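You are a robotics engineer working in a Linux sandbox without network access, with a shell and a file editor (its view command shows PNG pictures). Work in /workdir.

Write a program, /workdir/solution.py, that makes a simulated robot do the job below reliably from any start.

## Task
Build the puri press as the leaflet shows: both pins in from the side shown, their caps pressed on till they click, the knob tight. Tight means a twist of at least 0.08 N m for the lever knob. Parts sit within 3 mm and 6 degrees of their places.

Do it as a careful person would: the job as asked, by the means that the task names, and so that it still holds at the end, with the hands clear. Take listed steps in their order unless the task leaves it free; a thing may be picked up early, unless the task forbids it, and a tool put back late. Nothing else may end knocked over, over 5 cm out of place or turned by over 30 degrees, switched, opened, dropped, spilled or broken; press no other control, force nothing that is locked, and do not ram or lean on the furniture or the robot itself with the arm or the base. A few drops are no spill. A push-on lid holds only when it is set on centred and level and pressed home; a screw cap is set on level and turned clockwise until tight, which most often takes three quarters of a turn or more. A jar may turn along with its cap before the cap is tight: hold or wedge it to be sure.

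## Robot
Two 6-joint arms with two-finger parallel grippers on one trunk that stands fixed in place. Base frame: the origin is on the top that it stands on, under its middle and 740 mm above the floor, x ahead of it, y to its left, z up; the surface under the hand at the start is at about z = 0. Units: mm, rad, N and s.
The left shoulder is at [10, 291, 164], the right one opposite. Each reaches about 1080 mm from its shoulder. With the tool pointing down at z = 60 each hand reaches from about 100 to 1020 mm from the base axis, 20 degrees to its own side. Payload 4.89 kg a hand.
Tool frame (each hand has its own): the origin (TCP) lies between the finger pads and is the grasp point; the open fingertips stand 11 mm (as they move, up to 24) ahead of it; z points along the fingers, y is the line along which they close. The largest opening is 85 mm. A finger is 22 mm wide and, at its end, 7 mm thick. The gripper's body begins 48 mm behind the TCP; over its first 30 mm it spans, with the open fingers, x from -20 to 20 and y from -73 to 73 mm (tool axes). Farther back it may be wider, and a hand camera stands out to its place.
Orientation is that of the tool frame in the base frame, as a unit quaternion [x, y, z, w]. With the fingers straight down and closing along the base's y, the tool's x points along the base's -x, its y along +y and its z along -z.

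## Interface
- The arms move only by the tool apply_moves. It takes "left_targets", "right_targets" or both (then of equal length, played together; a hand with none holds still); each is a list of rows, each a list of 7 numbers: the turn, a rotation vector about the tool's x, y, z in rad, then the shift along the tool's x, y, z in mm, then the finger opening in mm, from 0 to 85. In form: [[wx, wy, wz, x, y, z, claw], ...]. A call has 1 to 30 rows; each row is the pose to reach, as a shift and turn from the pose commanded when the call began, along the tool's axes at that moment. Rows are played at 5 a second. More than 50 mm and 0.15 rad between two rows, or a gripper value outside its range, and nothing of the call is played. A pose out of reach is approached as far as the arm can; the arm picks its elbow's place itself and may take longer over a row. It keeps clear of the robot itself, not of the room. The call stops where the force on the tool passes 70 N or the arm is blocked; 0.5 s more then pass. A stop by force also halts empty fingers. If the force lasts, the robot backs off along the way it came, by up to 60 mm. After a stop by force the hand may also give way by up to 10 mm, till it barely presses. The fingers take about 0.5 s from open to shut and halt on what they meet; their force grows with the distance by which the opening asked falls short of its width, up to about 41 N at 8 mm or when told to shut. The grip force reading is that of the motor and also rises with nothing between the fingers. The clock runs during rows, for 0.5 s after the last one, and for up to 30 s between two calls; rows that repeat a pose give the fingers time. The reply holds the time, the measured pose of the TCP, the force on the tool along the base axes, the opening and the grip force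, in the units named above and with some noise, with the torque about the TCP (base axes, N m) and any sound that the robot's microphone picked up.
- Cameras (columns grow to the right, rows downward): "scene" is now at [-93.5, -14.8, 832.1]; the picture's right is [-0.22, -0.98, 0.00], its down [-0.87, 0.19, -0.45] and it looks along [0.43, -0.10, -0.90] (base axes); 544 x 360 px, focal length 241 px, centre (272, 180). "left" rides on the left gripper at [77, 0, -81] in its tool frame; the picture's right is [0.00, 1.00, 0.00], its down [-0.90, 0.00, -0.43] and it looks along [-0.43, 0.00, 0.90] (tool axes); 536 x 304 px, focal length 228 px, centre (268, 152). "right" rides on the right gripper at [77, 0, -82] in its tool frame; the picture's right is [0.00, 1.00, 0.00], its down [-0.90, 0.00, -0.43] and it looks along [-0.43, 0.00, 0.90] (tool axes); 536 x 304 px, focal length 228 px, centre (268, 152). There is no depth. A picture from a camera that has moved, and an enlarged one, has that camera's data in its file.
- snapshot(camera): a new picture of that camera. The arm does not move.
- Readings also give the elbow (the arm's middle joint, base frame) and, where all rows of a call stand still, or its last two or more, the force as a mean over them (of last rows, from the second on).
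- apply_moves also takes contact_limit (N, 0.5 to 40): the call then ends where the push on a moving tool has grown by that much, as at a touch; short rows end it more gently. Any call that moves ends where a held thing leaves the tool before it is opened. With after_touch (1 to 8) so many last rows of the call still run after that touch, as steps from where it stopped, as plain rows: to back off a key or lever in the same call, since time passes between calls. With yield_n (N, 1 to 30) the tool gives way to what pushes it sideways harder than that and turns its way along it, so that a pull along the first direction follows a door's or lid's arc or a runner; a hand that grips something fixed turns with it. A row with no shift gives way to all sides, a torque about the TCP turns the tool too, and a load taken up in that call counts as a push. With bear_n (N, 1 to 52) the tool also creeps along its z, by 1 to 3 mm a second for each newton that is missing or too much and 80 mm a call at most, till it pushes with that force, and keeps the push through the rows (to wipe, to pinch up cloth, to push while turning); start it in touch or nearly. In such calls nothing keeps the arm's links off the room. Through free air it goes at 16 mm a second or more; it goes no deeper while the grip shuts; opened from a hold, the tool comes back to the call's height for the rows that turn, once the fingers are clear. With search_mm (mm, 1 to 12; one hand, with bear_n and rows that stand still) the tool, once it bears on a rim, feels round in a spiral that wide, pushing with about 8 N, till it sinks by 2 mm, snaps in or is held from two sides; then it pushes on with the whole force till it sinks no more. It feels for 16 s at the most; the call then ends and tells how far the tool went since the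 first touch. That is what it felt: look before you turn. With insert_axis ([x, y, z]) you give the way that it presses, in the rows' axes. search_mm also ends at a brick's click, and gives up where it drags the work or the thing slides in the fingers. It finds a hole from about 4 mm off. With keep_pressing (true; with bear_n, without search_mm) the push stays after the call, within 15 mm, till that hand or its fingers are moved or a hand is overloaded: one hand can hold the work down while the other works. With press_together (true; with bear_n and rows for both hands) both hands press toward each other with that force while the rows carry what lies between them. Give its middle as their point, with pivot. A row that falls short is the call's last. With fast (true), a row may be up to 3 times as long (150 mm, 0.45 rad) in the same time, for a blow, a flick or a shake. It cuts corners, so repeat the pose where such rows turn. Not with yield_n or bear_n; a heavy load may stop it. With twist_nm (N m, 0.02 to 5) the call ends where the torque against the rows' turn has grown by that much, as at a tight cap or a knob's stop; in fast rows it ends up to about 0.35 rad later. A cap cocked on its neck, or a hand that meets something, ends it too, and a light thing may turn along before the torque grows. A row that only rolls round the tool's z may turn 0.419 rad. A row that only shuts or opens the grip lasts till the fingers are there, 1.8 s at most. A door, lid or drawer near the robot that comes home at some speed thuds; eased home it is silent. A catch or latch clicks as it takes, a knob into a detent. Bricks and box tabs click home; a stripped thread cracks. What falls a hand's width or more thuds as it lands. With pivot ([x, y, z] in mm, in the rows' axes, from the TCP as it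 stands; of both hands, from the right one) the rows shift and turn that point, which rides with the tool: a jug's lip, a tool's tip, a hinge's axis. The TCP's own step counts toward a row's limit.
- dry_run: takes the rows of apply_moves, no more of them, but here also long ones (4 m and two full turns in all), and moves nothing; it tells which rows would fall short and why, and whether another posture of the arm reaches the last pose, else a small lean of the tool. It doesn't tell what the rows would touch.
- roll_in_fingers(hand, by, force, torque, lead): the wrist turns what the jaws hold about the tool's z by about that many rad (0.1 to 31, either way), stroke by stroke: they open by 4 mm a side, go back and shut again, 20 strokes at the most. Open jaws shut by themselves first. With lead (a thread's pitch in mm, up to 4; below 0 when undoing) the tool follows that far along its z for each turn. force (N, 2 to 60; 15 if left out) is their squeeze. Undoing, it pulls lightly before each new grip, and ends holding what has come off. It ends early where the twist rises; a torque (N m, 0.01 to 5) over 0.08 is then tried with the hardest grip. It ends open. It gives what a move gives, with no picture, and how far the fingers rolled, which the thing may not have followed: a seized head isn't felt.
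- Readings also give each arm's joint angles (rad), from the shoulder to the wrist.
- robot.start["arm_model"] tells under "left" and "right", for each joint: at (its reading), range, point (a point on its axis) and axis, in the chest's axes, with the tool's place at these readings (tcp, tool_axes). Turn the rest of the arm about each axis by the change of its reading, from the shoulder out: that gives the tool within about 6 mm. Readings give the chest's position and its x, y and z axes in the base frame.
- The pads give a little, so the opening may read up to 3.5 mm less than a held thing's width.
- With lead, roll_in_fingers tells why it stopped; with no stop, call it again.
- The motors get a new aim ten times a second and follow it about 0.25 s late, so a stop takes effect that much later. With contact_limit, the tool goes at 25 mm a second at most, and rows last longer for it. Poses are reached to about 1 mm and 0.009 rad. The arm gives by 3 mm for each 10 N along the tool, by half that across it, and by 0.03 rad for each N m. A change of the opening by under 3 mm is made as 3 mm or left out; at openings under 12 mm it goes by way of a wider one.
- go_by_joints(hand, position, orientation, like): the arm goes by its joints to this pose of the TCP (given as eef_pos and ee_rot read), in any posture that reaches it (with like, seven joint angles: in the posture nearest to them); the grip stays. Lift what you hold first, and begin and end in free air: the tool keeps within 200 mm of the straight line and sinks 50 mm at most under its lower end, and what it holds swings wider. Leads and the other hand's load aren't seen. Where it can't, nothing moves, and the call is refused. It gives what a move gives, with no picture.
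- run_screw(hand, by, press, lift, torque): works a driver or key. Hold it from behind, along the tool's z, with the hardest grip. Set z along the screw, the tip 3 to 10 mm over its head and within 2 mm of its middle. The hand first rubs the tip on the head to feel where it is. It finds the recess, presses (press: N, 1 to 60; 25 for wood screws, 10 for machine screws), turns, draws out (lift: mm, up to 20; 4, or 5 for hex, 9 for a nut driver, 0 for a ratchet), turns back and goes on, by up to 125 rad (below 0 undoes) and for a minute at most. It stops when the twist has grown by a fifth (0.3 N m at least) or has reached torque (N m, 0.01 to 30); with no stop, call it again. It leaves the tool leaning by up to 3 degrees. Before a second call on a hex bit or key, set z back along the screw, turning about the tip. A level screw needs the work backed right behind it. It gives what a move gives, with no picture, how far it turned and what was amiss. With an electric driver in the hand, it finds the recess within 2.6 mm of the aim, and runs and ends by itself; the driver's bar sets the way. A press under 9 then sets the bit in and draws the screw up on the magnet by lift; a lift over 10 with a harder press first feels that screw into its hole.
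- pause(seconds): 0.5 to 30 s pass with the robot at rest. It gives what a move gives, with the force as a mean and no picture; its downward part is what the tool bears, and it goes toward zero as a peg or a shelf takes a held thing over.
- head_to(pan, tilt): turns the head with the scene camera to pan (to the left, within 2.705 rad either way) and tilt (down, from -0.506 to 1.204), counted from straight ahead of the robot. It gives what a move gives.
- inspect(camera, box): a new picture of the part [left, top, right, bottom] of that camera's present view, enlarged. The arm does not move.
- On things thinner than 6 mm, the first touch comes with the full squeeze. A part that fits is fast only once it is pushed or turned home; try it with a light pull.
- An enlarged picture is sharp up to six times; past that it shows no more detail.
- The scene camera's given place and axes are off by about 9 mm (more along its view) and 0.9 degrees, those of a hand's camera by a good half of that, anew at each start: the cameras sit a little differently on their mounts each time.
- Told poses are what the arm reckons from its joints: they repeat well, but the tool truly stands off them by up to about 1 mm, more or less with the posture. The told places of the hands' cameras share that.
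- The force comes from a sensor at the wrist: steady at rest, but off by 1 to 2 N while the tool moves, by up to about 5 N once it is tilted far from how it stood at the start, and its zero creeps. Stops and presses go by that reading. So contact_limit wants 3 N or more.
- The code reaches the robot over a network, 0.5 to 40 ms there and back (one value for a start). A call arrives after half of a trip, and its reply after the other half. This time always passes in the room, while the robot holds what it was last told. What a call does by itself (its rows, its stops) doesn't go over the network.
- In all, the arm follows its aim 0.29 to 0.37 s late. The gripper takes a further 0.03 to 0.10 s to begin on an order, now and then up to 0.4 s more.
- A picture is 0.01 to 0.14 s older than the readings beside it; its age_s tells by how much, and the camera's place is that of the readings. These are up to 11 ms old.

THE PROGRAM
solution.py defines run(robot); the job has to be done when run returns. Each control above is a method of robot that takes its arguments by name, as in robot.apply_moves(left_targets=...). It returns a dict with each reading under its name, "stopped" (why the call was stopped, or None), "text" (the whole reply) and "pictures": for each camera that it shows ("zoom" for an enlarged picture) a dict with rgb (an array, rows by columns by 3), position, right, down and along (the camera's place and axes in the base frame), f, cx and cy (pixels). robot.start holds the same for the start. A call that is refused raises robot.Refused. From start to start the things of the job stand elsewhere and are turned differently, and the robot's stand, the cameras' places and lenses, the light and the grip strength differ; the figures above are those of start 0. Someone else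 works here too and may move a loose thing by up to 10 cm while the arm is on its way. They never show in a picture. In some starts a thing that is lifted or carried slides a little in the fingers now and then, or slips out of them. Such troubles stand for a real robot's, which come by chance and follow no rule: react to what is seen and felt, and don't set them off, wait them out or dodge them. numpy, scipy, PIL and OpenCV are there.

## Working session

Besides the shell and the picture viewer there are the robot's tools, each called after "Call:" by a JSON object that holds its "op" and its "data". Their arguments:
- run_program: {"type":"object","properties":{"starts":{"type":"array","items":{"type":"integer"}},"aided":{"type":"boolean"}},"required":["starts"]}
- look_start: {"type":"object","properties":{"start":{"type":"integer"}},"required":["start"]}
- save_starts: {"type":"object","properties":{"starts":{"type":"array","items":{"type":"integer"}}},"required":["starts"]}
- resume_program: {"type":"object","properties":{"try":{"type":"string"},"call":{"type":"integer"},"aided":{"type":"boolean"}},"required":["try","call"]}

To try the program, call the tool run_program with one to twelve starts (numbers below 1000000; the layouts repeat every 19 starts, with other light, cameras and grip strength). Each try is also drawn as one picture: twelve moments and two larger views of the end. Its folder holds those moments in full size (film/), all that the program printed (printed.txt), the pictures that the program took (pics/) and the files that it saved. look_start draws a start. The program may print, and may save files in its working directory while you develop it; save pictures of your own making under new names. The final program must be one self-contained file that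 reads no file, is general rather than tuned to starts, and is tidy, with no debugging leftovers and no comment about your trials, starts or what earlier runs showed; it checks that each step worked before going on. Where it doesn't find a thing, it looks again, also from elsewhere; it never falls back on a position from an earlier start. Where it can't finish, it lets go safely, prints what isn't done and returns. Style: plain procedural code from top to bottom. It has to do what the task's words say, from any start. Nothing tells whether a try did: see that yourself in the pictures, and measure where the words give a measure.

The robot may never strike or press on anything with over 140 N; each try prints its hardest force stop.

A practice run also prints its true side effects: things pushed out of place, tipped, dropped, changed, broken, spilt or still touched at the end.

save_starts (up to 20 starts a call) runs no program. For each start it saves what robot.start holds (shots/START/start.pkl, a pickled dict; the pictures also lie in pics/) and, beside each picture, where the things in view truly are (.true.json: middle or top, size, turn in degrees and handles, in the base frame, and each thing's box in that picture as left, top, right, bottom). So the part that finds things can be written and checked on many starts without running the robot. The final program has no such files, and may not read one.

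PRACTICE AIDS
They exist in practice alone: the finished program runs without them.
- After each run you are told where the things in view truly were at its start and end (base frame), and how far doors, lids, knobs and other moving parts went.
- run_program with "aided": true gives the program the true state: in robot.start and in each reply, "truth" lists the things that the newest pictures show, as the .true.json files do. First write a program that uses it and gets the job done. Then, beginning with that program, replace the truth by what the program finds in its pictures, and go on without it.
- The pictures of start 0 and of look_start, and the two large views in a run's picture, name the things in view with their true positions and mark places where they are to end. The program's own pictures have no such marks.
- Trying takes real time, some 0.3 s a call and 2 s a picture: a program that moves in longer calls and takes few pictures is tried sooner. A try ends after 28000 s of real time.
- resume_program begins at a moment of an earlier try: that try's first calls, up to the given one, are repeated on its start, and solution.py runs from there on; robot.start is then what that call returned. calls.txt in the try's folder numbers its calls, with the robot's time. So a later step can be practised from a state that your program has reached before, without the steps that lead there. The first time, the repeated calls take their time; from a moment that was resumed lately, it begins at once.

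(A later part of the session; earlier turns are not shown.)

```bash
cd /workdir && cat src/a_geo.py src/c_move.py
```

```text
"""Builds the puri press: plate, far pin and cap, lever, near pin and cap, knob.

Every part is found by fitting its outline to the pictures of the hand cameras. One hand
carries a part while the other hand's camera watches it being lined up with the base.
Lengths are in mm, angles in rad; a pose is a 4 x 4 matrix in the robot's base frame.
"""
from functools import lru_cache, partial

import cv2
import numpy as np
from numpy.linalg import inv, norm
from scipy.spatial.transform import Rotation

EX, EY, EZ = np.eye(3)
DOWN = np.diag([-1.0, 1.0, -1.0])       # tool pointing down, its camera toward the robot
SIDE = {"left": 1, "right": -1}
OTHER = {"left": "right", "right": "left"}
BOARD = 12.0                            # height of the board's top
ON_PRESS = (36.0, 58.0)                 # and of the plate's top and its bar's, once on the base
WORK_PLACE = (230, 420)                 # how far from the base parts are searched for
WRIST = 242                             # from the TCP back to the middle of the wrist
LUG = 21.4                              # from the middle of a hinge to a lug's outer face

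link = {}       # the robot and its latest reading
lens = {}       # camera: its picture size, focal length and told place
mount = {}      # camera: how far it truly sits off its told place
claw = {}       # hand: the opening asked for
held = {}       # name: the hand that carries it, its grip, and its pose in the tool frame
where = {}      # name: pose of each thing that has been found
built = []      # names of the parts that are on the base
fast = []       # names of the caps that have clicked, and of the knob once it is tight
snags = []      # tool poses at which a grip has failed
doubts = []     # places from which the present part couldn't be picked up, once for each try


# ---------------------------------------------------------------- poses

def unit(v):
    return np.asarray(v, float) / (norm(v, axis=-1, keepdims=True) + 1e-12)


def turn(w):
    return Rotation.from_rotvec(w).as_matrix()


def rotvec(R):
    return Rotation.from_matrix(R).as_rotvec()


def frame(p=(0, 0, 0), R=np.eye(3)):
    T = np.eye(4)
    T[:3, :3], T[:3, 3] = R, p
    return T


def at(T, points):
    """The points, given in the frame T, in the frame that T is given in."""
    return np.asarray(points, float) @ T[:3, :3].T + T[:3, 3]


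def moved(T, shift):
    return frame(shift) @ T


def swing(a, b):
    """The smallest turn that takes direction a to direction b."""
    axis = np.cross(a, b)
    return (unit(axis) if norm(axis) > 1e-9 else EX) * np.arctan2(norm(axis), a @ b)


# ---------------------------------------------------------------- shapes
# A shape is a list of rods, boxes and drawn rings with rounded edges. Each lists points on
# its edges as (point, tangent, normal of one face, normal of the other face).

def circle(z, radius, count):
    angle = (np.arange(count) + 0.5) * 2 * np.pi / count
    out = np.stack([np.cos(angle), np.sin(angle), 0 * angle], 1)
    return z * EZ + radius * out, np.cross(EZ, out), out


def solid(T, soft, edges, **size):
    edges = np.array(edges) @ T[:3, :3].T
    edges[:, 0] += T[:3, 3]
    return dict(size, T=T, back=inv(T), soft=soft, edges=edges)


def rod(a, b, radius, radius_b=None, soft=0.5):
    a, b = np.array(a, float), np.array(b, float)
    half = norm(b - a) / 2 - soft
    ra, rb = radius - soft, (radius_b or radius) - soft
    taper, edges = (rb - ra) / (2 * half), []
    for end, r in ((-1, ra), (1, rb)):
        points, tangents, out = circle(end * half, r, int(24 + 1.2 * r))
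        edges += list(np.stack([points, tangents, 0 * out + end * EZ, unit(out - taper * EZ)], 1))
    T = frame((a + b) / 2, turn(swing(EZ, unit(b - a))))
    return solid(T, soft, edges, half=half, radius=(ra + rb) / 2, taper=taper)


def box(low, high, soft=0.6, T=np.eye(4)):
    low, high = np.minimum(low, high) + soft, np.maximum(low, high) - soft
    half, edges = (high - low) / 2, []
    for i in range(3):
        along, one, two = np.roll(np.eye(3), -i, 0)
        count = int(min(3 + half[i] / 3, 30))
        for t in (np.arange(count) + 0.5) * 2 / count - 1:
            edges += [[half * (t * along + p * one + q * two), along, p * one, q * two]
                      for p in (-1, 1) for q in (-1, 1)]
    return solid(T @ frame((low + high) / 2), soft, edges, corner=half)


def ring(centre, normal, radius, seam=False):
    points, tangents, out = circle(0, radius, 32)
    face = out if seam else 0 * out + EZ
    edges = np.stack([points, tangents, face, face], 1)
    return solid(frame(centre, turn(swing(EZ, normal))), 0, edges)


def eye(x, z, half_width):
    """The bored barrel with which plate and lever sit in their hinges."""
    return [rod([x, -half_width, z], [x, half_width, z], 10),
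            ring([x, half_width, z], EY, 5.5), ring([x, -half_width, z], -EY, 5.5)]


def lugs(x, z):
    """The two lugs of one of the base's hinges."""
    return [part for s in (-1, 1) for part in (
        rod([x, s * 12.6, z], [x, s * LUG, z], 11), box([x - 10.5, s * 12.6, 18], [x + 10.5, s * LUG, z - 5.8]),
        ring([x, s * LUG, z], s * EY, 5.5), ring([x, s * 12.6, z], -s * EY, 5.5))]


# Each part goes onto the base along its own -z.
SHAPES = {
    "base": [rod([0, 0, 10.3], [0, 0, 20], 75), *lugs(93.2, 31), *lugs(-93.2, 54.2),
             box([71, -LUG, 10.3], [104, LUG, 19.6]), box([-71, -LUG, 10.3], [-104, LUG, 19.6])],
    "plate": [rod([0, 0, 0], [0, 0, 5], 75), box([-58, -8.7, 1], [61.6, 8.7, 25.7]),
              box([58.9, -11.4, 5], [89, 11.4, 17.8]), *eye(93.2, 11, 11.6)],
    "lever": [box([4, -8, -7.6], [205, 8, 7.6]), rod([205.4, 0, -7.9], [205.4, 0, 7.9], 11.9),
              rod([205.4, 0, 0], [205.4, 0, 19.9], 3.9, soft=0.9), *eye(0, 0, 11.6)],
    "pin": [rod([0, 0, 0], [0, 0, 16], 8, soft=1), rod([0, 0, 2], [0, 0, -51.6], 3.9, soft=0),
            rod([0, 0, -51.6], [0, 0, -54.3], 3.9, 2.2, soft=0)],
    "cap": [rod([0, 0, 0], [0, 0, 16], 8.9, soft=1), ring([0, 0, 0], -EZ, 4.6), ring([0, 0, 10.2], EZ, 8.9, seam=True)],
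    "knob": [rod([0, 0, 0], [0, 0, 16], 10), rod([0, 0, 15.3], [0, 0, 32], 16, soft=4.5),
             ring([0, 0, 0], -EZ, 4.4)],
    "leaflet": [box([0, -210, 0], [3, 210, 303], T=frame(R=turn(0.506 * EY)))],
}
MIDDLE = {"base": (0, 0, 20), "plate": (0, 0, 8), "lever": (103, 0, 0), "pin": (0, 0, -15),
          "cap": (0, 0, 8), "knob": (0, 0, 19), "leaflet": (0, 0, 0)}
SPREAD = {"base": 112, "plate": 105, "lever": 116, "pin": 40, "cap": 13, "knob": 22, "leaflet": 230}
ROUND = ("pin", "cap", "knob")
# The ways a thing can lie: its turn, and the height of its middle over what it lies on.
RESTS = {
    "base": [(0 * EX, 20)], "plate": [(0 * EX, 8)], "leaflet": [(0 * EX, -BOARD)],
    "lever": [(0 * EX, 13), (1.571 * EX, 12), (-1.571 * EX, 12), (3.142 * EX, 14)],
    "pin": [(1.571 * EY, 10)],
    "cap": [(1.571 * EY, 13), (0 * EX, 8), (3.142 * EX, 8)],
    "knob": [(0 * EX, 19), (1.571 * EY, 16), (1.28 * EY, 15), (3.142 * EX, 13)],
}
# The colour of a thing, as weights of log red, green and blue that set it off from wood.
GREY, GOLD, RED, WHITE = (-1, 0, 1), (0, 0.7, -0.7), (0.7, -0.7, 0), (-0.2, 0.2, 0.4)
TINT = {"base": GREY, "plate": GREY, "lever": GREY, "pin": GOLD, "cap": RED, "knob": RED, "leaflet": WHITE}


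def kind(name):
    return name.split()[-1]


def middle(name, pose=None):
    return at(where[name] if pose is None else pose, MIDDLE[kind(name)])


def fingertip(opening):
    """How far the fingertips stand ahead of the TCP."""
    return 24 - 13 * ((opening - 10) / 75) ** 2


@lru_cache(maxsize=None)
def gripper(opening):
    """The hand with its camera and wrist, in the tool frame."""
    tip, y, knuckle = fingertip(opening), opening / 2, 56 + opening / 9
    parts = [box([-20, -38, -80], [20, 38, -49]), box([-32, -42, -100], [32, 42, -76]),
             rod([0, 0, -90], [0, 0, -280], 44), box([40, -24, -120], [94, 24, -84]),
             box([-75, -24, -150], [0, 24, -105])]
    for s in (-1, 1):
        hinge, root = np.array([0, s * (y + 6), tip - 40]), np.array([0, s * 14, -60])
        bar = frame(hinge, turn(swing(-EZ, unit(root - hinge))))
        parts += [box([-11, s * y, tip - 38], [11, s * (y + 7), tip]),
                  box([-8, s * (y + 5), tip - 45], [8, s * (y + 15), tip - 5]),
                  box([-19, -s * 4, 4], [19, s * 14, -norm(root - hinge)], T=bar),
                  rod([0, s * (y + 16), tip - 42], [0, s * (y + 28), tip - 58], 9),
                  rod([0, s * (y + 28), tip - 58], [0, s * knuckle, -70], 9)]
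    return parts


def dots(shape):
    return np.concatenate([part["edges"][:, 0] for part in shape])


def lowest(shape, T):
    return min(at(T, part["edges"][:, 0])[:, 2].min() - part["soft"] for part in shape)


def gap(shape, points):
    """Distance of each point from the shape."""
    least = np.full(len(points), 1e3)
    for part in shape:
        p = at(part["back"], points)
        if "corner" in part:
            q = abs(p) - part["corner"]
        elif "radius" in part:
            q = np.c_[abs(p[:, 2]) - part["half"], norm(p[:, :2], axis=1) - part["radius"]]
        else:
            continue
        least = np.minimum(least, norm(np.maximum(q, 0), axis=1) + np.minimum(q.max(1), 0) - part["soft"])
    return least


def apart(one, pose, other, other_pose):
    """The least distance between two shapes."""
    T = inv(pose) @ other_pose
    return min(gap(one, at(T, dots(other))).min(), gap(other, at(inv(T), dots(one))).min())


def covered(shape, points, viewpoint):
    """Which of the points the shape hides from the viewpoint. The camera's own housing doesn't count."""
    hit, housing = np.zeros(len(points), bool), 1 - 40 / (norm(points - viewpoint, axis=1) + 1e-9)
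    for part in shape:
        p, grow = at(part["back"], points), 0.7 * part["soft"] - 0.3
        d = at(part["back"], viewpoint) - p + 1e-9
        if "corner" in part:
            mid, reach = -p / d, (part["corner"] + grow) / abs(d)
        elif "radius" in part:
            flat = (d[:, :2] ** 2).sum(1)
            t = -(p[:, :2] * d[:, :2]).sum(1) / flat
            radius = part["radius"] - abs(part["taper"]) * part["half"] + grow
            inside = radius ** 2 - ((p + t[:, None] * d)[:, :2] ** 2).sum(1)
            mid = np.c_[t, -p[:, 2] / d[:, 2]]
            reach = np.c_[np.sqrt(np.maximum(inside, 0) / flat), (part["half"] + grow) / abs(d[:, 2])]
        else:
            continue
        hit |= np.maximum((mid - reach).max(1), 0) < np.minimum((mid + reach).min(1), housing)
    return hit


def outline(shape, viewpoint):
    """The edges that show from the viewpoint: points, tangents, outward normals, and
    whether each is on the silhouette."""
    found = []
    for part in shape:
        points, tangents, one, two = part["edges"].transpose(1, 0, 2)
        sight = unit(viewpoint - points)
        face_one, face_two = (one * sight).sum(1), (two * sight).sum(1)
        out = unit(np.cross(tangents, sight))
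        out *= np.where(((one + two) * out).sum(1) < 0, -1, 1)[:, None]
        rim = face_one * face_two < 0
        keep = rim | ((face_one > 0) & (part["soft"] < 1.1))
        points = points + part["soft"] * np.where(rim[:, None], out, unit(one + two))
        found.append([x[keep] for x in (points, tangents, out, rim)])
        if "radius" in part:
            p, R = at(part["back"], viewpoint), part["T"][:3, :3]
            cos = (part["radius"] + part["soft"] + part["taper"] * p[2]) / (norm(p[:2]) + 1e-9)
            count, toward = int(3 + part["half"] * 0.7), unit(p * [1, 1, 0])
            z = ((np.arange(count) + 0.5) * 2 / count - 1)[:, None] * part["half"]
            for s in (-1, 1) if abs(cos) < 0.98 else ():
                side = cos * toward + s * np.sqrt(1 - cos ** 2) * np.cross(EZ, toward)
                out, along = unit(side - part["taper"] * EZ), EZ + part["taper"] * side
                points = at(part["T"], part["radius"] * side + z * along + part["soft"] * out)
                found.append([points, 0 * z + R @ unit(along), 0 * z + R @ out, np.ones(count, bool)])
    found = [np.concatenate(x) for x in zip(*found)]
    shows = ~covered(shape, found[0], viewpoint)
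    return [x[shows] for x in found]


# ---------------------------------------------------------------- moving

class Setback(Exception):
    """A step didn't go as it should."""


def tool(hand):
    reading = link["reading"]
    return frame(reading[hand + "_eef_pos"], Rotation.from_quat(reading[hand + "_ee_rot"]).as_matrix())


def opening(hand):
    return link["reading"][hand + "_opening"]


def force(hand):
    return np.array(link["reading"][hand + "_contact_force"])


def hand_shape(hand):
    return gripper(round(opening(hand))), tool(hand)


def loads(hand):
    return [name for name, load in held.items() if load["hand"] == hand]


def take_note(reply):
    """Keeps the reading after a move and follows what is carried. Tells why the move stopped."""
    link["reading"] = reply
    link["heard"] += str(reply.get("heard", ""))
    for name, load in list(held.items()):
        where[name] = tool(load["hand"]) @ load["pose"]
        if opening(load["hand"]) < 3 or "left the tool" in (reply["stopped"] or ""):
            del held[name]
            if not started(name):
                del where[name]
            raise Setback(f"the {name} slipped out of the fingers")
    return reply["stopped"]


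def easy_yaw(hand, T):
    """The yaw of the tool at which the wrist is in the middle of its range."""
    reach = at(T, -WRIST * EZ) - link["robot"].start["arm_model"][hand]["point"][0]
    return np.arctan2(reach[1], reach[0]) + SIDE[hand] * np.arcsin(min(133 / norm(reach[:2]), 1))


def unfold(hand, T):
    """A tool pose as place, lean and yaw, with the yaw inside the wrist's range."""
    lean, easy = swing(-EZ, T[:3, 2]), easy_yaw(hand, T)
    yaw = rotvec(turn(-lean) @ T[:3, :3] @ DOWN)[2]
    return np.r_[T[:3, 3], lean, easy + (yaw - easy + np.pi) % (2 * np.pi) - np.pi]


def fold(place, lean, yaw):
    return frame(place, turn(lean) @ turn(yaw * EZ) @ DOWN)


def wrist_turn(hand, T):
    return unfold(hand, T)[6] - easy_yaw(hand, T)


def steps(hand, goals, stride=45.0, twist=0.135):
    """Poses that lead the tool from where it is through the goals."""
    poses, here = [], unfold(hand, tool(hand))
    for goal in goals:
        way = unfold(hand, goal) - here
        count = int(max(norm(way[:3]) / stride, (norm(way[3:6]) + abs(way[6])) / twist)) + 1
        poses += [fold(v[:3], v[3:6], v[6]) for v in np.linspace(here, here + way, count + 1)[1:]]
        here = here + way
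    return poses


def rows(hand, start, poses):
    """The poses as rows of a call, with turns that run on unbroken past half a turn."""
    result, last = [], np.zeros(3)
    for T in inv(start) @ np.array(poses):
        w = rotvec(T[:3, :3])
        last = min((w + 2 * np.pi * k * unit(w) for k in (0, -1, 1)), key=lambda v: norm(v - last))
        result.append([*last.tolist(), *T[:3, 3].tolist(), float(claw[hand])])
    return result


def play(plans, **options):
    """Takes the hands through their poses. Tells why that stopped early, if it did."""
    starts = {hand: tool(hand) for hand in plans}
    for first in range(0, max(map(len, plans.values())), 22):
        targets = {}
        for hand, poses in plans.items():
            part = poses[first:first + 22]
            targets[hand + "_targets"], starts[hand] = rows(hand, starts[hand], part), part[-1]
        stopped = take_note(link["robot"].apply_moves(**targets, **options))
        if stopped:
            return stopped
    return None


def move(hand, *goals, stride=45.0, **options):
    """Goes through the goals, and checks that the tool has got to the last one."""
    stopped = play({hand: steps(hand, goals, stride) + [goals[-1]]}, **options)
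    if stopped or norm((tool(hand) - goals[-1])[:3, 3]) > 6:
        raise Setback(f"the {hand} hand didn't get where it was sent")


def settle(hand, goal):
    """Corrects till the tool reads the goal closely."""
    for _ in range(2):
        if norm((tool(hand) - goal)[:3, 3]) > 0.5 or norm((tool(hand) - goal)[:3, :3]) > 0.012:
            move(hand, goal, stride=5, contact_limit=8)


def feel(hand, goal, limit, stride=2.0):
    """Moves toward the goal till the push has grown by limit N. Tells how far short of the goal
    it touched, or 0 if it touched nothing."""
    start = tool(hand)
    if not play({hand: steps(hand, [goal], stride)}, contact_limit=limit):
        return 0.0
    return max((goal - tool(hand))[:3, 3] @ unit((goal - start)[:3, 3]), 0.1)


def shift(hand, by, stride=15.0):
    play({hand: steps(hand, [moved(tool(hand), by)], stride)})


def set_fingers(hand, width):
    if claw[hand] != width:
        claw[hand] = width
        play({hand: [tool(hand)] * 3})


def reaches(hand, goals):
    """Whether a dry run takes the tool from where it is through the goals."""
    for stride, twist in ((45, 0.135), (70, 0.25), (120, 0.4), (500, 1.0)):
        poses = steps(hand, goals, stride, twist)
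        if len(poses) <= 30:
            break
    try:
        reply = link["robot"].dry_run(**{hand + "_targets": rows(hand, tool(hand), poses)})
    except link["robot"].Refused:
        return False
    return not any("fall short" in key for key in reply)


def wrist_room(hand, T):
    """The least distance of the wrist's links from the board, the things, and the wall that may
    stand right behind the leaflet."""
    across = turn(easy_yaw(hand, T) * EZ) @ EY
    back = unit(np.cross(across, T[:3, 2]))
    links = np.array([(0, 0), (50, 0), (100, 0), (100, 65), (100, 130)])
    points = at(T, -WRIST * EZ) + links @ [back, SIDE[hand] * across]
    gaps = [gap(SHAPES[kind(name)], at(inv(pose), points)).min() for name, pose in where.items()]
    wall = where["leaflet"][0, 3] + 190 if "leaflet" in where else np.inf
    return min([points[:, 2].min() - BOARD, wall - points[:, 0].max(), *gaps]) - 55


def attainable(hand, poses):
    """Whether the arm can take the tool through these poses, wherever it is now."""
    return (all(wrist_room(hand, T) > 10 for T in poses)
            and reaches(hand, [hub(hand, tool(hand)), hub(hand, poses[0]), *poses]))


def room(shape, T, skip=()):
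    """The least distance of the shape at this pose from the things that lie about."""
    least = 60.0
    for name, pose in where.items():
        if name not in skip:
            if name == "leaflet" or gap(shape, at(inv(T), [middle(name)]))[0] < SPREAD[kind(name)] + least:
                least = min(least, apart(shape, T, SHAPES[kind(name)], pose))
    return least


def clearance(hand, T):
    """The least distance of the hand and its load from the board, the things and the other hand."""
    bodies = [(hand_shape(hand)[0], T)]
    bodies += [(SHAPES[kind(name)], T @ held[name]["pose"]) for name in loads(hand)]
    others = [hand_shape(OTHER[hand])] if norm((T - tool(OTHER[hand]))[:3, 3]) < 450 else []
    return min(min([room(shape, pose, loads(hand)), lowest(shape, pose) - BOARD, wrist_room(hand, T)]
                   + [apart(shape, pose, *other) for other in others]) for shape, pose in bodies)


def hub(hand, T, height=200):
    """A pose in front of the robot and off the other hand where the hand can turn freely, with the
    wrist much as at T."""
    aside = max(0, SIDE[hand] * tool(OTHER[hand])[1, 3] + 100)
    place, lean = [320 + 0.3 * aside, (190 + aside) * SIDE[hand], height], swing(-EZ, T[:3, 2])
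    return fold(place, lean, easy_yaw(hand, fold(place, lean, 0)) + np.clip(wrist_turn(hand, T), -2.7, 2.7))


def route(hand, goal):
    """Waypoints to the goal that keep clear of everything, or None."""
    start = tool(hand)
    ends = [(T[:3, 3], clearance(hand, T)) for T in (start, goal)]
    choices = [[]]
    for height in (120, 180, 260, 360):
        up, over = (moved(T, max(height - T[2, 3], 0) * EZ) for T in (start, goal))
        turning = [hub(hand, start, height), hub(hand, goal, height)]
        out = moved(up, 150 * SIDE[hand] * EY)
        choices += [[up], [over], [up, over], turning, [up, *turning, over], [out, *turning, over]]
    for via in choices:
        if all(clearance(hand, T) > min([25] + [free - 1.5 + 0.1 * norm(T[:3, 3] - end) for end, free in ends])
               for T in steps(hand, via + [goal], 30, 0.2)) and reaches(hand, via + [goal]):
            return via + [goal]
    return None


def home(hand):
    return frame([480, 560 * SIDE[hand], 300], DOWN)


def travel(hand, goal):
    """Goes to the goal by a clear way. If there is none, the other hand makes room, or else this
    one feels its way up."""
    other = OTHER[hand]
    for _ in range(4):
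        if norm(tool(hand) - goal) < 3:
            return
        way = route(hand, goal)
        if way:
            return move(hand, *way)
        way = not loads(other) and norm(tool(other) - home(other)) > 3 and route(other, home(other))
        if way:
            move(other, *way)
        else:
            feel(hand, moved(tool(hand), 35 * EZ), 6, 5)
    raise Setback(f"the {hand} hand has no clear way")


def go_home(*hands):
    """Takes those of the hands that are empty out to the side."""
    for hand in hands:
        if not loads(hand):
            travel(hand, home(hand))
```

```bash
cd /workdir && cat src/b_fit.py src/d_find.py
```

```text
# ---------------------------------------------------------------- fitting shapes to pictures

SEEN, SURE = 0.42, 0.6          # shares of an outline that have to show in the pictures
LOOSE = [8, 8, 8, 10, 10, 20]   # play of a loose part, in mm and hundredths of a rad


def nudge(x):
    """The small pose for a shift in mm and a turn in hundredths of a rad."""
    return frame(x[:3], turn(x[3:] / 100))


def told(picture):
    """The pose of the camera as the picture tells it."""
    axes = np.stack([picture["right"], picture["down"], picture["along"]], 1)
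    return frame(picture["position"], Rotation.from_matrix(axes).as_matrix())


def make_view(camera, picture, hands):
    """A picture made ready for fitting; hands are the shapes and poses that may hide things in it."""
    smooth = cv2.GaussianBlur(picture["rgb"].astype(np.float32), (0, 0), 0.6)
    return dict(camera=camera, told=told(picture), f=picture["f"], centre=np.array([picture["cx"], picture["cy"]]),
                rgb=smooth, logs=np.log(smooth + 12), hands=hands, off=np.zeros(6), maps={})


def eye_of(view):
    """The corrected pose of the view's camera."""
    return view["told"] @ nudge(mount[view["camera"]] + view["off"])


def pixels(view, points):
    q = at(inv(eye_of(view)), points)
    return q[..., :2] / np.maximum(q[..., 2:], 1e-3) * view["f"] + view["centre"]


def pixels_per_mm(view, point):
    return view["f"] / norm(point - eye_of(view)[:3, 3])


def unhidden(view, name, points):
    """Which points lie in the picture with no hand or other thing in front of them."""
    uv, viewpoint = pixels(view, points), eye_of(view)[:3, 3]
    free = ((uv > 3) & (uv < np.array(view["rgb"].shape[1::-1]) - 3)).all(1)
    for shape, T in view["hands"] + [(SHAPES[kind(n)], T) for n, T in where.items() if n != name]:
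        free[free] = ~covered(shape, at(inv(T), points[free]), at(inv(T), viewpoint))
    return free


def traced(view, name, pose):
    """The thing's outline at this pose: points, their pixels and outward directions in the
    picture, and whether each is on the silhouette."""
    points, tangents, out, rim = outline(SHAPES[kind(name)], at(inv(pose), eye_of(view)[:3, 3]))
    uv, ahead, beyond = (pixels(view, at(pose, points + 0.1 * d)) for d in (0, tangents, out))
    across = unit(ahead - uv)[:, ::-1] * [-1, 1]
    return points, uv, across * np.where(((beyond - uv) * across).sum(1) < 0, -1, 1)[:, None], rim


def sample(image, uv):
    uv = (uv - 0.5).astype(np.float32)
    return cv2.remap(image, uv[..., 0], uv[..., 1], cv2.INTER_CUBIC, borderMode=cv2.BORDER_REPLICATE)


def marks(view, name, pose, span):
    """The picture's edges within span mm of the thing's outline, or None if it hardly shows."""
    points, uv, across, rim = traced(view, name, pose)
    free = unhidden(view, name, at(pose, points))
    if free.sum() < 12:
        return None
    points, uv, across, rim = points[free], uv[free], across[free], rim[free]
    scale = pixels_per_mm(view, middle(name, pose))
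    span = np.clip(span * scale, 1.2, 40)
    steps = np.arange(-2 * int(span) - 4, 2 * int(span) + 5) * 0.5
    line, along = uv[:, None] + steps[:, None] * across[:, None], across[:, None, ::-1] * [-1, 1]
    profile = sum(sample(view["rgb"], line + t * along) for t in (-1.5, 0, 1.5)) / 3
    steps, slope = steps[1:-1], norm(profile[:, 2:] - profile[:, :-2], axis=2)
    peak = (slope >= np.roll(slope, 1, 1)) & (slope >= np.roll(slope, -1, 1)) & (abs(steps) <= span)
    merit = peak * slope / (slope + 15) * np.exp(-0.5 * (steps / span) ** 2)
    if kind(name) == "pin":     # highlights on brass make edges too, but its colour doesn't end there
        colour = cv2.blur(np.log(np.maximum(profile, 0) + 12) @ TINT["pin"], (5, 1))
        merit[rim] *= np.clip(0.5 + 15 * (colour[:, :-2] - colour[:, 2:]), 0.1, 1.2)[rim]
    row, best = np.arange(len(uv)), np.clip(merit.argmax(1), 1, len(steps) - 2)
    a, b, c = (slope[row, best + k] for k in (-1, 0, 1))
    off = steps[best] + np.clip(0.25 * (a - c) / np.minimum(a - 2 * b + c, -1e-6), -0.25, 0.25)
    weight = (merit[row, best] > 0.2) * np.where(rim, 1, 0.5)
    sharp = peak[row, best] * np.clip(b / 12 - 0.2, 0, 1) * np.exp(-0.5 * (off / max(0.6, 0.35 * scale)) ** 2)
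    sides = sample(view["logs"], uv[:, None] + np.array([-1, 1])[:, None] * across[:, None] * max(2, 1.2 * scale))
    tinted = np.clip((sides[:, 0] - sides[:, 1]) @ TINT[kind(name)] / 0.2, -1, 1)
    return dict(points=points, uv=uv + off[:, None] * across, across=across, rim=rim, weight=weight, scale=scale,
                sharp=sharp, tinted=tinted[rim], share=free.mean())


def match(views, name, pose):
    """How much the pictures speak for the pose, and what share of its outline they bear out."""
    seen = [m for m in (marks(view, name, pose, 0.8) for view in views) if m]
    if not seen:
        return -np.inf, 0.0
    sharp, tinted = (np.concatenate([m[key] for m in seen]) for key in ("sharp", "tinted"))
    shown = 2 * max(m["share"] for m in seen)
    if kind(name) in ROUND:
        sharp = sharp * np.clip(2.5 * tinted.sum() / max(len(tinted), 1), 0, 1) * min(1, 0.1 + shown)
    return (sharp - 0.35).sum(), sharp.mean() * min(1, 0.4 + shown)


def fit(views, guesses, spans, calibrate=False):
    """Moves the things, and the cameras a little, till the outlines lie on the pictures' edges.
    guesses: name -> (pose, axes, how far it may shift along and turn about these axes).
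    With the light a thing looks a little fatter or thinner; that is allowed for in each picture."""
    names, cameras = list(guesses), sorted({view["camera"] for view in views}) if calibrate else []
    x = np.array([np.zeros(6)] * len(names) + [view["off"] for view in views] + [mount[c] for c in cameras])
    play = np.array([guesses[n][2] for n in names] + [[0.6] * 3 + [0.1] * 3] * len(views)
                    + [[6] * 3 + [1] * 3] * len(cameras), float).ravel()
    play = np.r_[play, np.full(len(views) * len(names), 0.15)]
    poses = {n: guesses[n][0] for n in names}
    for span in spans:
        slopes, errors, weights = [np.zeros((0, len(play)))], [[]], [[]]
        for v, view in enumerate(views):
            C = eye_of(view)
            for i, name in enumerate(names):
                m = marks(view, name, poses[name], span)
                if m:
                    points, axes = at(poses[name], m["points"]), guesses[name][1]
                    q, noise = at(inv(C), points), max(0.4, 0.12 * m["scale"])
                    pull = np.c_[m["across"], -(m["across"] * q[:, :2]).sum(1) / q[:, 2]] * view["f"] / q[:, 2:]
                    push, lever = pull @ C[:3, :3].T, points - middle(name, poses[name])
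                    J, swell = np.zeros((len(q), *x.shape)), np.zeros((len(q), len(views), len(names)))
                    J[:, i] = np.c_[push @ axes, np.cross(lever, push) @ axes / 100]
                    J[:, len(names) + v] = -np.c_[pull, np.cross(q, pull) / 100]
                    if calibrate:
                        J[:, len(names) + len(views) + cameras.index(view["camera"])] = J[:, len(names) + v]
                    swell[:, v, i] = m["rim"] * m["scale"]
                    slopes.append(np.c_[J.reshape(len(q), -1), swell.reshape(len(q), -1)] / noise)
                    errors.append(((m["uv"] - pixels(view, points)) * m["across"]).sum(1) / noise)
                    weights.append(m["weight"] / 4)
        J, error, weight = np.vstack(slopes), np.concatenate(errors), np.concatenate(weights)
        step, so_far = np.zeros(len(play)), np.pad(x.ravel(), (0, len(play) - x.size))
        for tolerance in np.array([5, 5, 2, 1, 1, 1]) * max(1, 3 * span):
            w = weight / (1 + ((error - J @ step) / tolerance) ** 2)
            step = np.linalg.solve(J.T @ (J * w[:, None]) + np.diag(play ** -2), J.T @ (w * error) - so_far / play ** 2)
        x = x + step[:x.size].reshape(x.shape)
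        for name, change in zip(names, x):
            pose, axes, _ = guesses[name]
            about = frame(middle(name, pose), axes)
            poses[name] = about @ nudge(change) @ inv(about) @ pose
        for view, off in zip(views, x[len(names):]):
            view["off"] = off
        mount.update(zip(cameras, x[len(names) + len(views):]))
    return poses


def edge_maps(view, what, shrink):
    """For creases and for silhouettes, and for 16 directions: how like such an edge each spot
    of the shrunken picture is."""
    if (what, shrink) not in view["maps"]:
        rgb, logs = (cv2.resize(view[key], None, fx=shrink, fy=shrink, interpolation=cv2.INTER_AREA)
                     for key in ("rgb", "logs"))
        (dx, dy), (tx, ty) = (np.gradient(image, axis=(1, 0)) for image in (rgb, logs @ np.float32(TINT[what])))
        xx, xy, yy = (dx * dx).sum(2), (dx * dy).sum(2), (dy * dy).sum(2)
        maps, part = np.zeros((2, 16, *xx.shape), np.int8), 0.5 if TINT[what] == GREY else 0.75
        for k in range(16):
            cos, sin = float(np.cos(k * np.pi / 8)), float(np.sin(k * np.pi / 8))
            across = np.maximum(cos * cos * xx + 2 * cos * sin * xy + sin * sin * yy, 0)
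            slope = np.maximum(np.sqrt(across) - np.sqrt(np.maximum(xx + yy - across, 0)), 0)
            edge, tint = slope / (slope + 10), np.clip(-(cos * tx + sin * ty) / 0.1, -1, 1)
            for rim, raw in enumerate((0.5 * edge, (1 - part) * edge + part * tint)):
                wide = cv2.GaussianBlur(cv2.dilate(raw, np.ones((3, 3))), (0, 0), 0.8)
                maps[rim, k, 1:-1, 1:-1] = 120 * wide[1:-1, 1:-1]
        if "blank" in view:
            maps[..., cv2.resize(view["blank"], xx.shape[::-1], interpolation=cv2.INTER_AREA) > 0] = 0
        view["maps"][what, shrink] = maps
    return view["maps"][what, shrink]


def sweep(view, name, turns, places, slack):
    """A score for each turn of the thing and each place of its middle, blurred by slack mm."""
    centre, C, mid = places.mean(0), eye_of(view), MIDDLE[kind(name)]
    shrink = min(1, 2 ** (round(2 * np.log2(1.5 / (slack * pixels_per_mm(view, centre)))) / 2))
    maps, ahead, scores = edge_maps(view, kind(name), shrink), at(inv(C), places).astype(np.float32), []
    rows, columns = maps.shape[2:]
    for R in turns:
        pose = frame(centre - R @ mid, R)
        points, _, across, rim = traced(view, name, pose)
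        some = np.flatnonzero(unhidden(view, name, at(pose, points)) | (np.ptp(places, axis=0).max() > 40))
        if len(some) < 12:
            scores.append(np.zeros(len(places)))
            continue
        some = some[np.linspace(0, len(some) - 1, 90 if len(places) > 999 else 300).astype(int)]
        way = np.rint(np.arctan2(across[some, 1], across[some, 0]) * 8 / np.pi).astype(int) % 16
        q = ((points[some] - mid) @ R.T @ C[:3, :3]).astype(np.float32)
        zoom = np.float32(view["f"] * shrink) / np.maximum(ahead[:, 2:] + q[:, 2], 1)
        u, v = (np.clip((ahead[:, k, None] + q[:, k]) * zoom + np.float32(view["centre"][k] * shrink),
                        0, size - 1).astype(np.int32) for k, size in enumerate((columns, rows)))
        scores.append(maps.take(((rim[some] * 16 + way) * rows + v) * columns + u).mean(1))
    return np.array(scores)


def peaks(views, name, turns, places, slack, count):
    """The likeliest (score, pose) from a sweep, each at another place."""
    scores, found = sum(sweep(view, name, turns, places, slack) for view in views), []
    for _ in range(count):
        t, p = np.unravel_index(scores.argmax(), scores.shape)
        found.append((scores[t, p], frame(places[p] - turns[t] @ MIDDLE[kind(name)], turns[t])))
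        scores[:, norm(places - places[p], axis=1) < 4 * slack] = -np.inf
    return found


def lattice(reach, step):
    """Evenly spaced points round the origin, as far out along each axis as reach tells."""
    ticks = [np.arange(-(r // step), r // step + 1) * step for r in reach]
    return np.stack(np.meshgrid(*ticks), -1).reshape(-1, len(reach))


def close_in(views, name, pose, axes, play, reach, arc):
    """Closes in on a pose that is right to within reach mm and arc rad: first by ever finer
    sweeps, along and about those of the axes that have play, then by fitting."""
    views, slack = [dict(view) for view in views], max(reach / 5, 0.9)
    while reach > 1.5:
        step = max(slack / SPREAD[kind(name)], arc / 10)
        places = middle(name, pose) + lattice(reach * (play[:3] > 2), slack) @ axes.T
        turns = turn(lattice([arc], step) * axes[:, play[3:].argmax()]) @ pose[:3, :3]
        pose = peaks(views, name, turns, places, slack, 1)[0][1]
        reach, arc, slack = 1.3 * slack, min(1.3 * step, arc), slack / 2
    pose = fit(views, {name: (pose, axes, play)}, [2, 1.4, 1, 0.7])[name]
    return (*match(views, name, pose), pose)


def home_in(views, name, pose, axes, play, reach):
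    """The match and the exact pose of a thing that is within reach mm of this pose. The outline
    of a cap is much the same at any turn, so for a cap several turns are tried."""
    play, about = np.array(play), frame(middle(name, pose))
    hinge = axes[:, play[3:].argmax()]
    if kind(name) == "cap" and reach and abs(hinge @ pose[:3, 2]) < 0.8:
        turned = [about @ frame(R=turn(angle * hinge)) @ inv(about) @ pose for angle in np.linspace(-1.4, 1.4, 9)]
        return best(close_in(views, name, guess, axes, play, reach, 0) for guess in turned)
    return close_in(views, name, pose, axes, play, reach, 2 * reach / SPREAD[kind(name)])


def align(view, name):
    """Takes the camera to stand a little aside if a thing that lies still then matches much better."""
    pose, shifts = where[name], lattice((4, 4, 0), 0.8)
    scores = sweep(view, name, [pose[:3, :3]], middle(name) - shifts @ eye_of(view)[:3, :3].T, 1)[0]
    trial = dict(view, told=view["told"] @ frame(shifts[scores.argmax()]))
    fit([trial], {name: (pose, np.eye(3), [0.1] * 6)}, [1.5, 1, 0.7])
    if match([trial], name, pose)[1] > match([view], name, pose)[1] + 0.18:
        view["told"] = trial["told"] @ nudge(trial["off"])


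def best(results):
    return max(results, key=lambda result: result[0], default=(-np.inf, 0.0, None))


def clashes(name, pose):
    """Whether the thing at this pose would be inside another one that looks like it, or a mere
    drawing on the leaflet, or where it has been tried for in vain."""
    if name in STEPS:
        point = middle(name, pose)
        behind, aside, _ = at(inv(where["leaflet"] @ SHAPES["leaflet"][0]["T"]), point)
        if (behind > -6 and abs(aside) < 220) or sum(norm(point - place) < 25 for place in doubts) >= 3:
            return True
    solids = [part for part in SHAPES[kind(name)] if "corner" in part or "radius" in part]
    cores = at(pose, [part["T"][:3, 3] for part in solids])
    depths = np.array([-gap([part], part["T"][None, :3, 3])[0] for part in solids])
    return any((gap(SHAPES[kind(other)], at(inv(T), cores)) < 0.6 * depths - 1.5).any()
               for other, T in where.items() if other != name and TINT[kind(other)] == TINT[kind(name)])


def without_leaflet(view):
    """The view with the leaflet blanked for sweeps, since its drawings and margins look like parts."""
    v, u = np.indices(view["rgb"].shape[:2]).reshape(2, -1)
    rays = np.c_[(np.c_[u, v] - view["centre"]) / view["f"], np.ones(len(u))]
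    C = inv(where["leaflet"]) @ eye_of(view)
    blank = covered(SHAPES["leaflet"], at(C, 1500 * rays), C[:3, 3]).reshape(view["rgb"].shape[:2])
    return dict(view, maps={}, blank=cv2.dilate(255 * blank.astype(np.uint8), np.ones((11, 11))))


def rough(views, name, centre, reach, floors, count):
    """Likely poses of a thing that lies within reach (x, y) of centre, on one of the floors."""
    what = kind(name)
    if what in ("plate", "lever"):
        views = [without_leaflet(view) for view in views]
    slack = np.clip(SPREAD[what] / 20, 2, 8)
    grid = lattice(reach, 1.3 * slack) + centre[:2]
    grid = np.vstack([np.c_[grid, np.full(len(grid), floor + 10.0)] for floor in floors])
    if what in ROUND:
        coloured = np.zeros(len(grid), bool)
        for view in views:
            colour = view["logs"] @ TINT[what]
            colour = cv2.dilate(colour, np.ones((9, 9))) - np.median(colour)
            shows = unhidden(view, name, grid + 10 * EZ) & unhidden(view, name, grid)
            u, v = pixels(view, grid[shows]).astype(int).T
            coloured[shows] |= colour[v, u] > 0.12
        grid = grid[coloured]
        for other in where:
            if other != name and TINT[kind(other)] == TINT[what] and abs(middle(other)[2] - floors[0]) < 35:
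                level = grid * [1, 1, 0] + middle(other) * EZ
                grid = grid[gap(SHAPES[kind(other)], at(inv(where[other]), level)) > 6]
    found = []
    for lie, height in RESTS[what] if len(grid) else []:
        steps = 1 if what in ROUND and not lie[1] else 2 * int(max(1.6 * SPREAD[what] / slack, 10))
        yaws = np.linspace(-0.3, 0.3, 15) if what == "leaflet" else np.arange(steps) * 2 * np.pi / steps
        likely = peaks(views, name, turn(np.outer(yaws, EZ)) @ turn(lie), grid + (height - 10) * EZ, slack, count + 8)
        found += [(score, pose) for score, pose in likely if score > 0 and not clashes(name, pose)][:count]
    found.sort(key=lambda item: -item[0])
    return [pose for score, pose in found if score > 0.7 * found[0][0]], slack


def either_way(name, pose):
    """The pose, and those that look much like it: end for end, or for the lever upside down."""
    about = frame(MIDDLE[kind(name)])
    axes = {"leaflet": [], "lever": [EZ, EX]}.get(name, [EX if kind(name) in ROUND else EZ])
    return [pose] + [pose @ about @ frame(R=turn(np.pi * axis)) @ inv(about) for axis in axes]


def tilted(name, pose):
    """Poses round this one for a thing that may lean on another."""
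    about = frame(MIDDLE[kind(name)])
    return [pose @ about @ frame(R=turn(w * [2, 1, 0])) @ inv(about) for w in lattice((2, 2, 0), 1) * 0.1]


def spot(views, name, centre, reach, floors=(BOARD,), count=1):
    """The match and the pose of a thing that lies near centre."""
    play, results = [8, 8, 8, 1, 1, 10] if name in ("base", "leaflet") else LOOSE, []
    for floor in floors:
        guesses, slack = rough(views, name, centre, reach, [floor], count)
        results += [home_in(views, name, pose, np.eye(3), play, 3 + 1.5 * slack)
                    for guess in guesses for pose in either_way(name, guess)]
        results = [result for result in results if not clashes(name, result[2])]
        if best(results)[1] > SURE:
            break
    return best(results)


# ---------------------------------------------------------------- looking and finding

def camera_at(camera, T=None):
    """Where a hand's camera is when its tool has this pose."""
    if camera in SIDE:
        return (tool(camera) if T is None else T) @ lens[camera]["place"] @ nudge(mount[camera])
    return lens[camera]["place"] @ nudge(mount[camera])


def look(camera, point, radius):
    """A picture enlarged to show about that radius round the point."""
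    centre, f, q = lens[camera]["centre"], lens[camera]["f"], at(inv(camera_at(camera)), point)
    half = centre / np.clip(centre[1] * norm(q) / (f * radius), 1, 6)
    aim = np.clip(q[:2] / max(q[2], 1) * f + centre, half, 2 * centre - half)
    reply = link["robot"].inspect(camera=camera, box=np.r_[aim - half, aim + half].tolist())
    return make_view(camera, reply["pictures"]["zoom"], [hand_shape(hand) for hand in SIDE])


def lookout(hand, point, bearing, slant, distance, *names):
    """Brings the hand's camera to look at the point from about that distance, along that
    bearing and that slant from straight down, with little of the named things hidden."""
    set_fingers(hand, 85)
    targets = {name: at(where[name], dots(SHAPES[kind(name)])) for name in names if name in where}
    targets = {name: p[np.argsort(norm(p - point, axis=1))[:200:5]] for name, p in targets.items()} or {"": point[None]}
    screens = {n: (SHAPES[kind(n)], T) for n, T in where.items() if norm(middle(n) - point) < SPREAD[kind(n)] + 120}
    screens["hand"] = hand_shape(OTHER[hand])
    place, options = lens[hand]["place"], []
    for veer in np.arange(-8, 9) * 0.35:
        for steeper, off, farther in ((0, -0.1, 0), (0, 0.3, 0), (0, 0.3, 70), (0.3, -0.1, 0), (-0.2, -0.25, 70)):
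            R = turn((bearing + veer) * EZ) @ turn((0.445 + off + steeper - slant) * EY) @ DOWN
            ray = R @ place[:3, :3] @ [0, np.sin(off), np.cos(off)]
            viewpoint = point - (distance + farther) * ray
            hidden = sum(np.any([covered(shape, at(inv(T), points), at(inv(T), viewpoint))
                                 for other, (shape, T) in screens.items() if other != name], 0).mean()
                         for name, points in targets.items())
            cost = abs(veer) + abs(steeper) + 0.5 * abs(off) + farther / 400 + 2 * hidden
            options.append((cost, frame(viewpoint - R @ place[:3, 3], R)))
    for _, T in sorted(options, key=lambda option: option[0]):
        if norm(tool(hand) - T) < 5:
            return
        if T[2, 3] > 100 and clearance(hand, T) > 30 and attainable(hand, [T]):
            way = route(hand, T)
            if way:
                return move(hand, *way)
    raise Setback(f"the {hand} camera has nowhere to look from")


def place_base(pose):
    """Takes the base, with all that is built on it, to be at this pose."""
    change = pose @ inv(where["base"])
    for name in ["base"] + built:
        where[name] = change @ where[name]


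def find(views, name, centre, reach, count=1):
    """The pose of a thing that has to be in the pictures. Till the cameras are calibrated it may
    seem to lie well above or below the board."""
    floors = BOARD + np.array([0, -11, 11, -22, 22] if name == "base" else [0])
    _, share, pose = spot(views, name, centre, reach, floors, count)
    if share < 0.7 * SEEN:
        raise Setback(f"the {name} isn't to be seen")
    return pose


def calibrate(attempt):
    """Finds the base and the leaflet, and works out from several views of the base how the
    cameras sit on their mounts."""
    where.clear()
    mount.update({camera: np.zeros(6) for camera in mount})
    go_home(*SIDE)
    take_note(link["robot"].head_to(pan=0.15 * np.sin(2.0 * attempt), tilt=1.1))
    picture = link["robot"].snapshot(camera="scene")["pictures"]["scene"]
    lens["scene"]["place"] = told(picture)
    wide = make_view("scene", picture, [hand_shape(hand) for hand in SIDE])
    views = [look("scene", np.array([350, 0, 20]), 280)]
    point = middle("base", find(views, "base", np.array([330, 0, 20]), (220, 330), 2 + attempt))
    where["leaflet"] = find([wide], "leaflet", point + 190 * EX, (150, 280), 2)
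    for hand, side in SIDE.items():
        for bearing, slant, distance, radius in ((0, 0.3, 250, 130), (-1.57, 0.8, 230, 100), (1.57, 0.35, 220, 100)):
            lookout(hand, point, side * bearing + 0.2 * attempt, slant, distance)
            views.append(look(hand, point, radius))
        go_home(hand)
    alone = [find([view], "base", point, (60, 60)) for view in views]
    guess = frame([*np.mean(alone, 0)[:2, 3], BOARD], turn(rotvec(alone[1][:3, :3]) * EZ))
    for view, pose in zip(views, alone):
        off = inv(view["told"]) @ guess @ inv(pose) @ eye_of(view)
        view["off"] = np.r_[off[:3, 3], 100 * rotvec(off[:3, :3])]
    play = [10, 10, 1, 0.1, 0.1, 5]
    where.update(fit(views, {"base": (guess, np.eye(3), play)}, [1.5, 1, 1, 0.6, 0.6, 0.5], calibrate=True))
    if any(match([view], "base", where["base"])[1] < SEEN or abs(view["off"]).max() > 1 + 0.4 * attempt
           for view in views):
        raise Setback("the views of the base don't agree")
    where["leaflet"] = find([wide], "leaflet", middle("leaflet"), (50, 50), 2)


def overview(veer):
    """Wide pictures of the work place from the empty hands and from the head."""
    centre, views = middle("base"), []
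    go_home(*SIDE)
    for hand, side in SIDE.items():
        if not loads(hand):
            lookout(hand, centre + 170 * side * EY, -side * veer, 0.1 + 0.4 * min(veer, 1), 400)
            views.append(look(hand, centre + 170 * side * EY, 400))
            go_home(hand)
    return views + [look("scene", centre + 40 * EX, 260)]


def take_stock(veer):
    """Finds where the base and the loose parts roughly lie, the big ones first."""
    views = overview(veer)
    if home_in(views, "base", where["base"], np.eye(3), [2, 2, 1, 0.2, 0.2, 2], 0)[1] < SEEN:
        known = dict(where)
        where.clear()
        _, share, pose = spot(views, "base", middle("base", known["base"]), (130, 130), count=2)
        where.update(known)
        if share > SEEN:
            place_base(frame([*pose[:2, 3], BOARD], turn(rotvec(pose[:3, :3]) * EZ)))
    for name in sorted(STEPS, key=lambda name: -SPREAD[kind(name)]):
        if name not in built + fast and name not in held:
            results = [home_in(views, name, where[name], np.eye(3), [2, 2, 2, 3, 3, 3], 0)] if name in where else []
            results = [result for result in results if not clashes(name, result[2])]
            if best(results)[1] < SEEN + 0.1:
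                floors = (BOARD, 0) if kind(name) in ROUND else (BOARD,)
                results.append(spot(views, name, middle("base") + 40 * EX, WORK_PLACE, floors, count=2))
            if best(results)[1] > 0.7 * SEEN:
                where[name] = best(results)[2]


def identify(views, name, point, reach):
    """Whether the pictures show the thing where it should be, or else within reach of the point."""
    results = [home_in(views, name, where[name], np.eye(3), LOOSE, near) for near in (0, 6) if name in where]
    if best(results)[1] < SURE + 0.1:
        floors = [BOARD, 0] + ([point[2] - RESTS[kind(name)][0][1]] if point[2] > 40 else [])
        floors += ON_PRESS if norm((point - middle("base"))[:2]) < 120 else ()
        results.append(spot(views, name, point, (reach, reach), floors))
    if 0 < best(results)[1] < SURE and kind(name) not in ROUND:
        leaning = best(home_in(views, name, pose, np.eye(3), LOOSE, 14) for pose in tilted(name, best(results)[2]))
        results += [leaning] if leaning[1] > SURE else []
    if best(results)[2] is not None:
        results += [home_in(views, name, pose, np.eye(3), LOOSE, 0) for pose in either_way(name, best(results)[2])]
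    _, share, pose = best(result for result in results if result[1] and not clashes(name, result[2]))
    if share < (SURE if kind(name) == "cap" else SEEN):
        return False
    where[name] = pose
    return True


def nearer_hand(point):
    return "left" if point[1] > middle("base")[1] else "right"


def study(name, point):
    """Looks closely for the thing from two sides. Gives the pictures if it is there."""
    hand, radius, views = nearer_hand(point), SPREAD[kind(name)] + 20, []
    go_home(OTHER[hand])
    for bearing in (SIDE[hand] * 1.3, -SIDE[hand] * 0.8):
        lookout(hand, point, bearing, 0.55, 200 + radius / 2, name)
        views.append(look(hand, point, radius))
    return views if identify(views, name, point, 25) else None


def locate(name):
    """Finds a loose part exactly, and searches for it if it isn't where it was."""
    views = name in where and study(name, middle(name))
    for veer in (0.0, 1.0, 2.2):
        if not views:
            where.pop(name, None)
            floors, tried = (BOARD, 0, *ON_PRESS), []
            for guess in rough(overview(veer), name, middle("base") + 40 * EX, WORK_PLACE, floors, 2)[0]:
                if not views and len(tried) < 3 and all(norm(middle(name, guess) - point) > 20 for point in tried):
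                    tried.append(middle(name, guess))
                    views = study(name, tried[-1])
    if not views:
        doubts.clear()
        raise Setback(f"the {name} isn't to be found")
    return views
```

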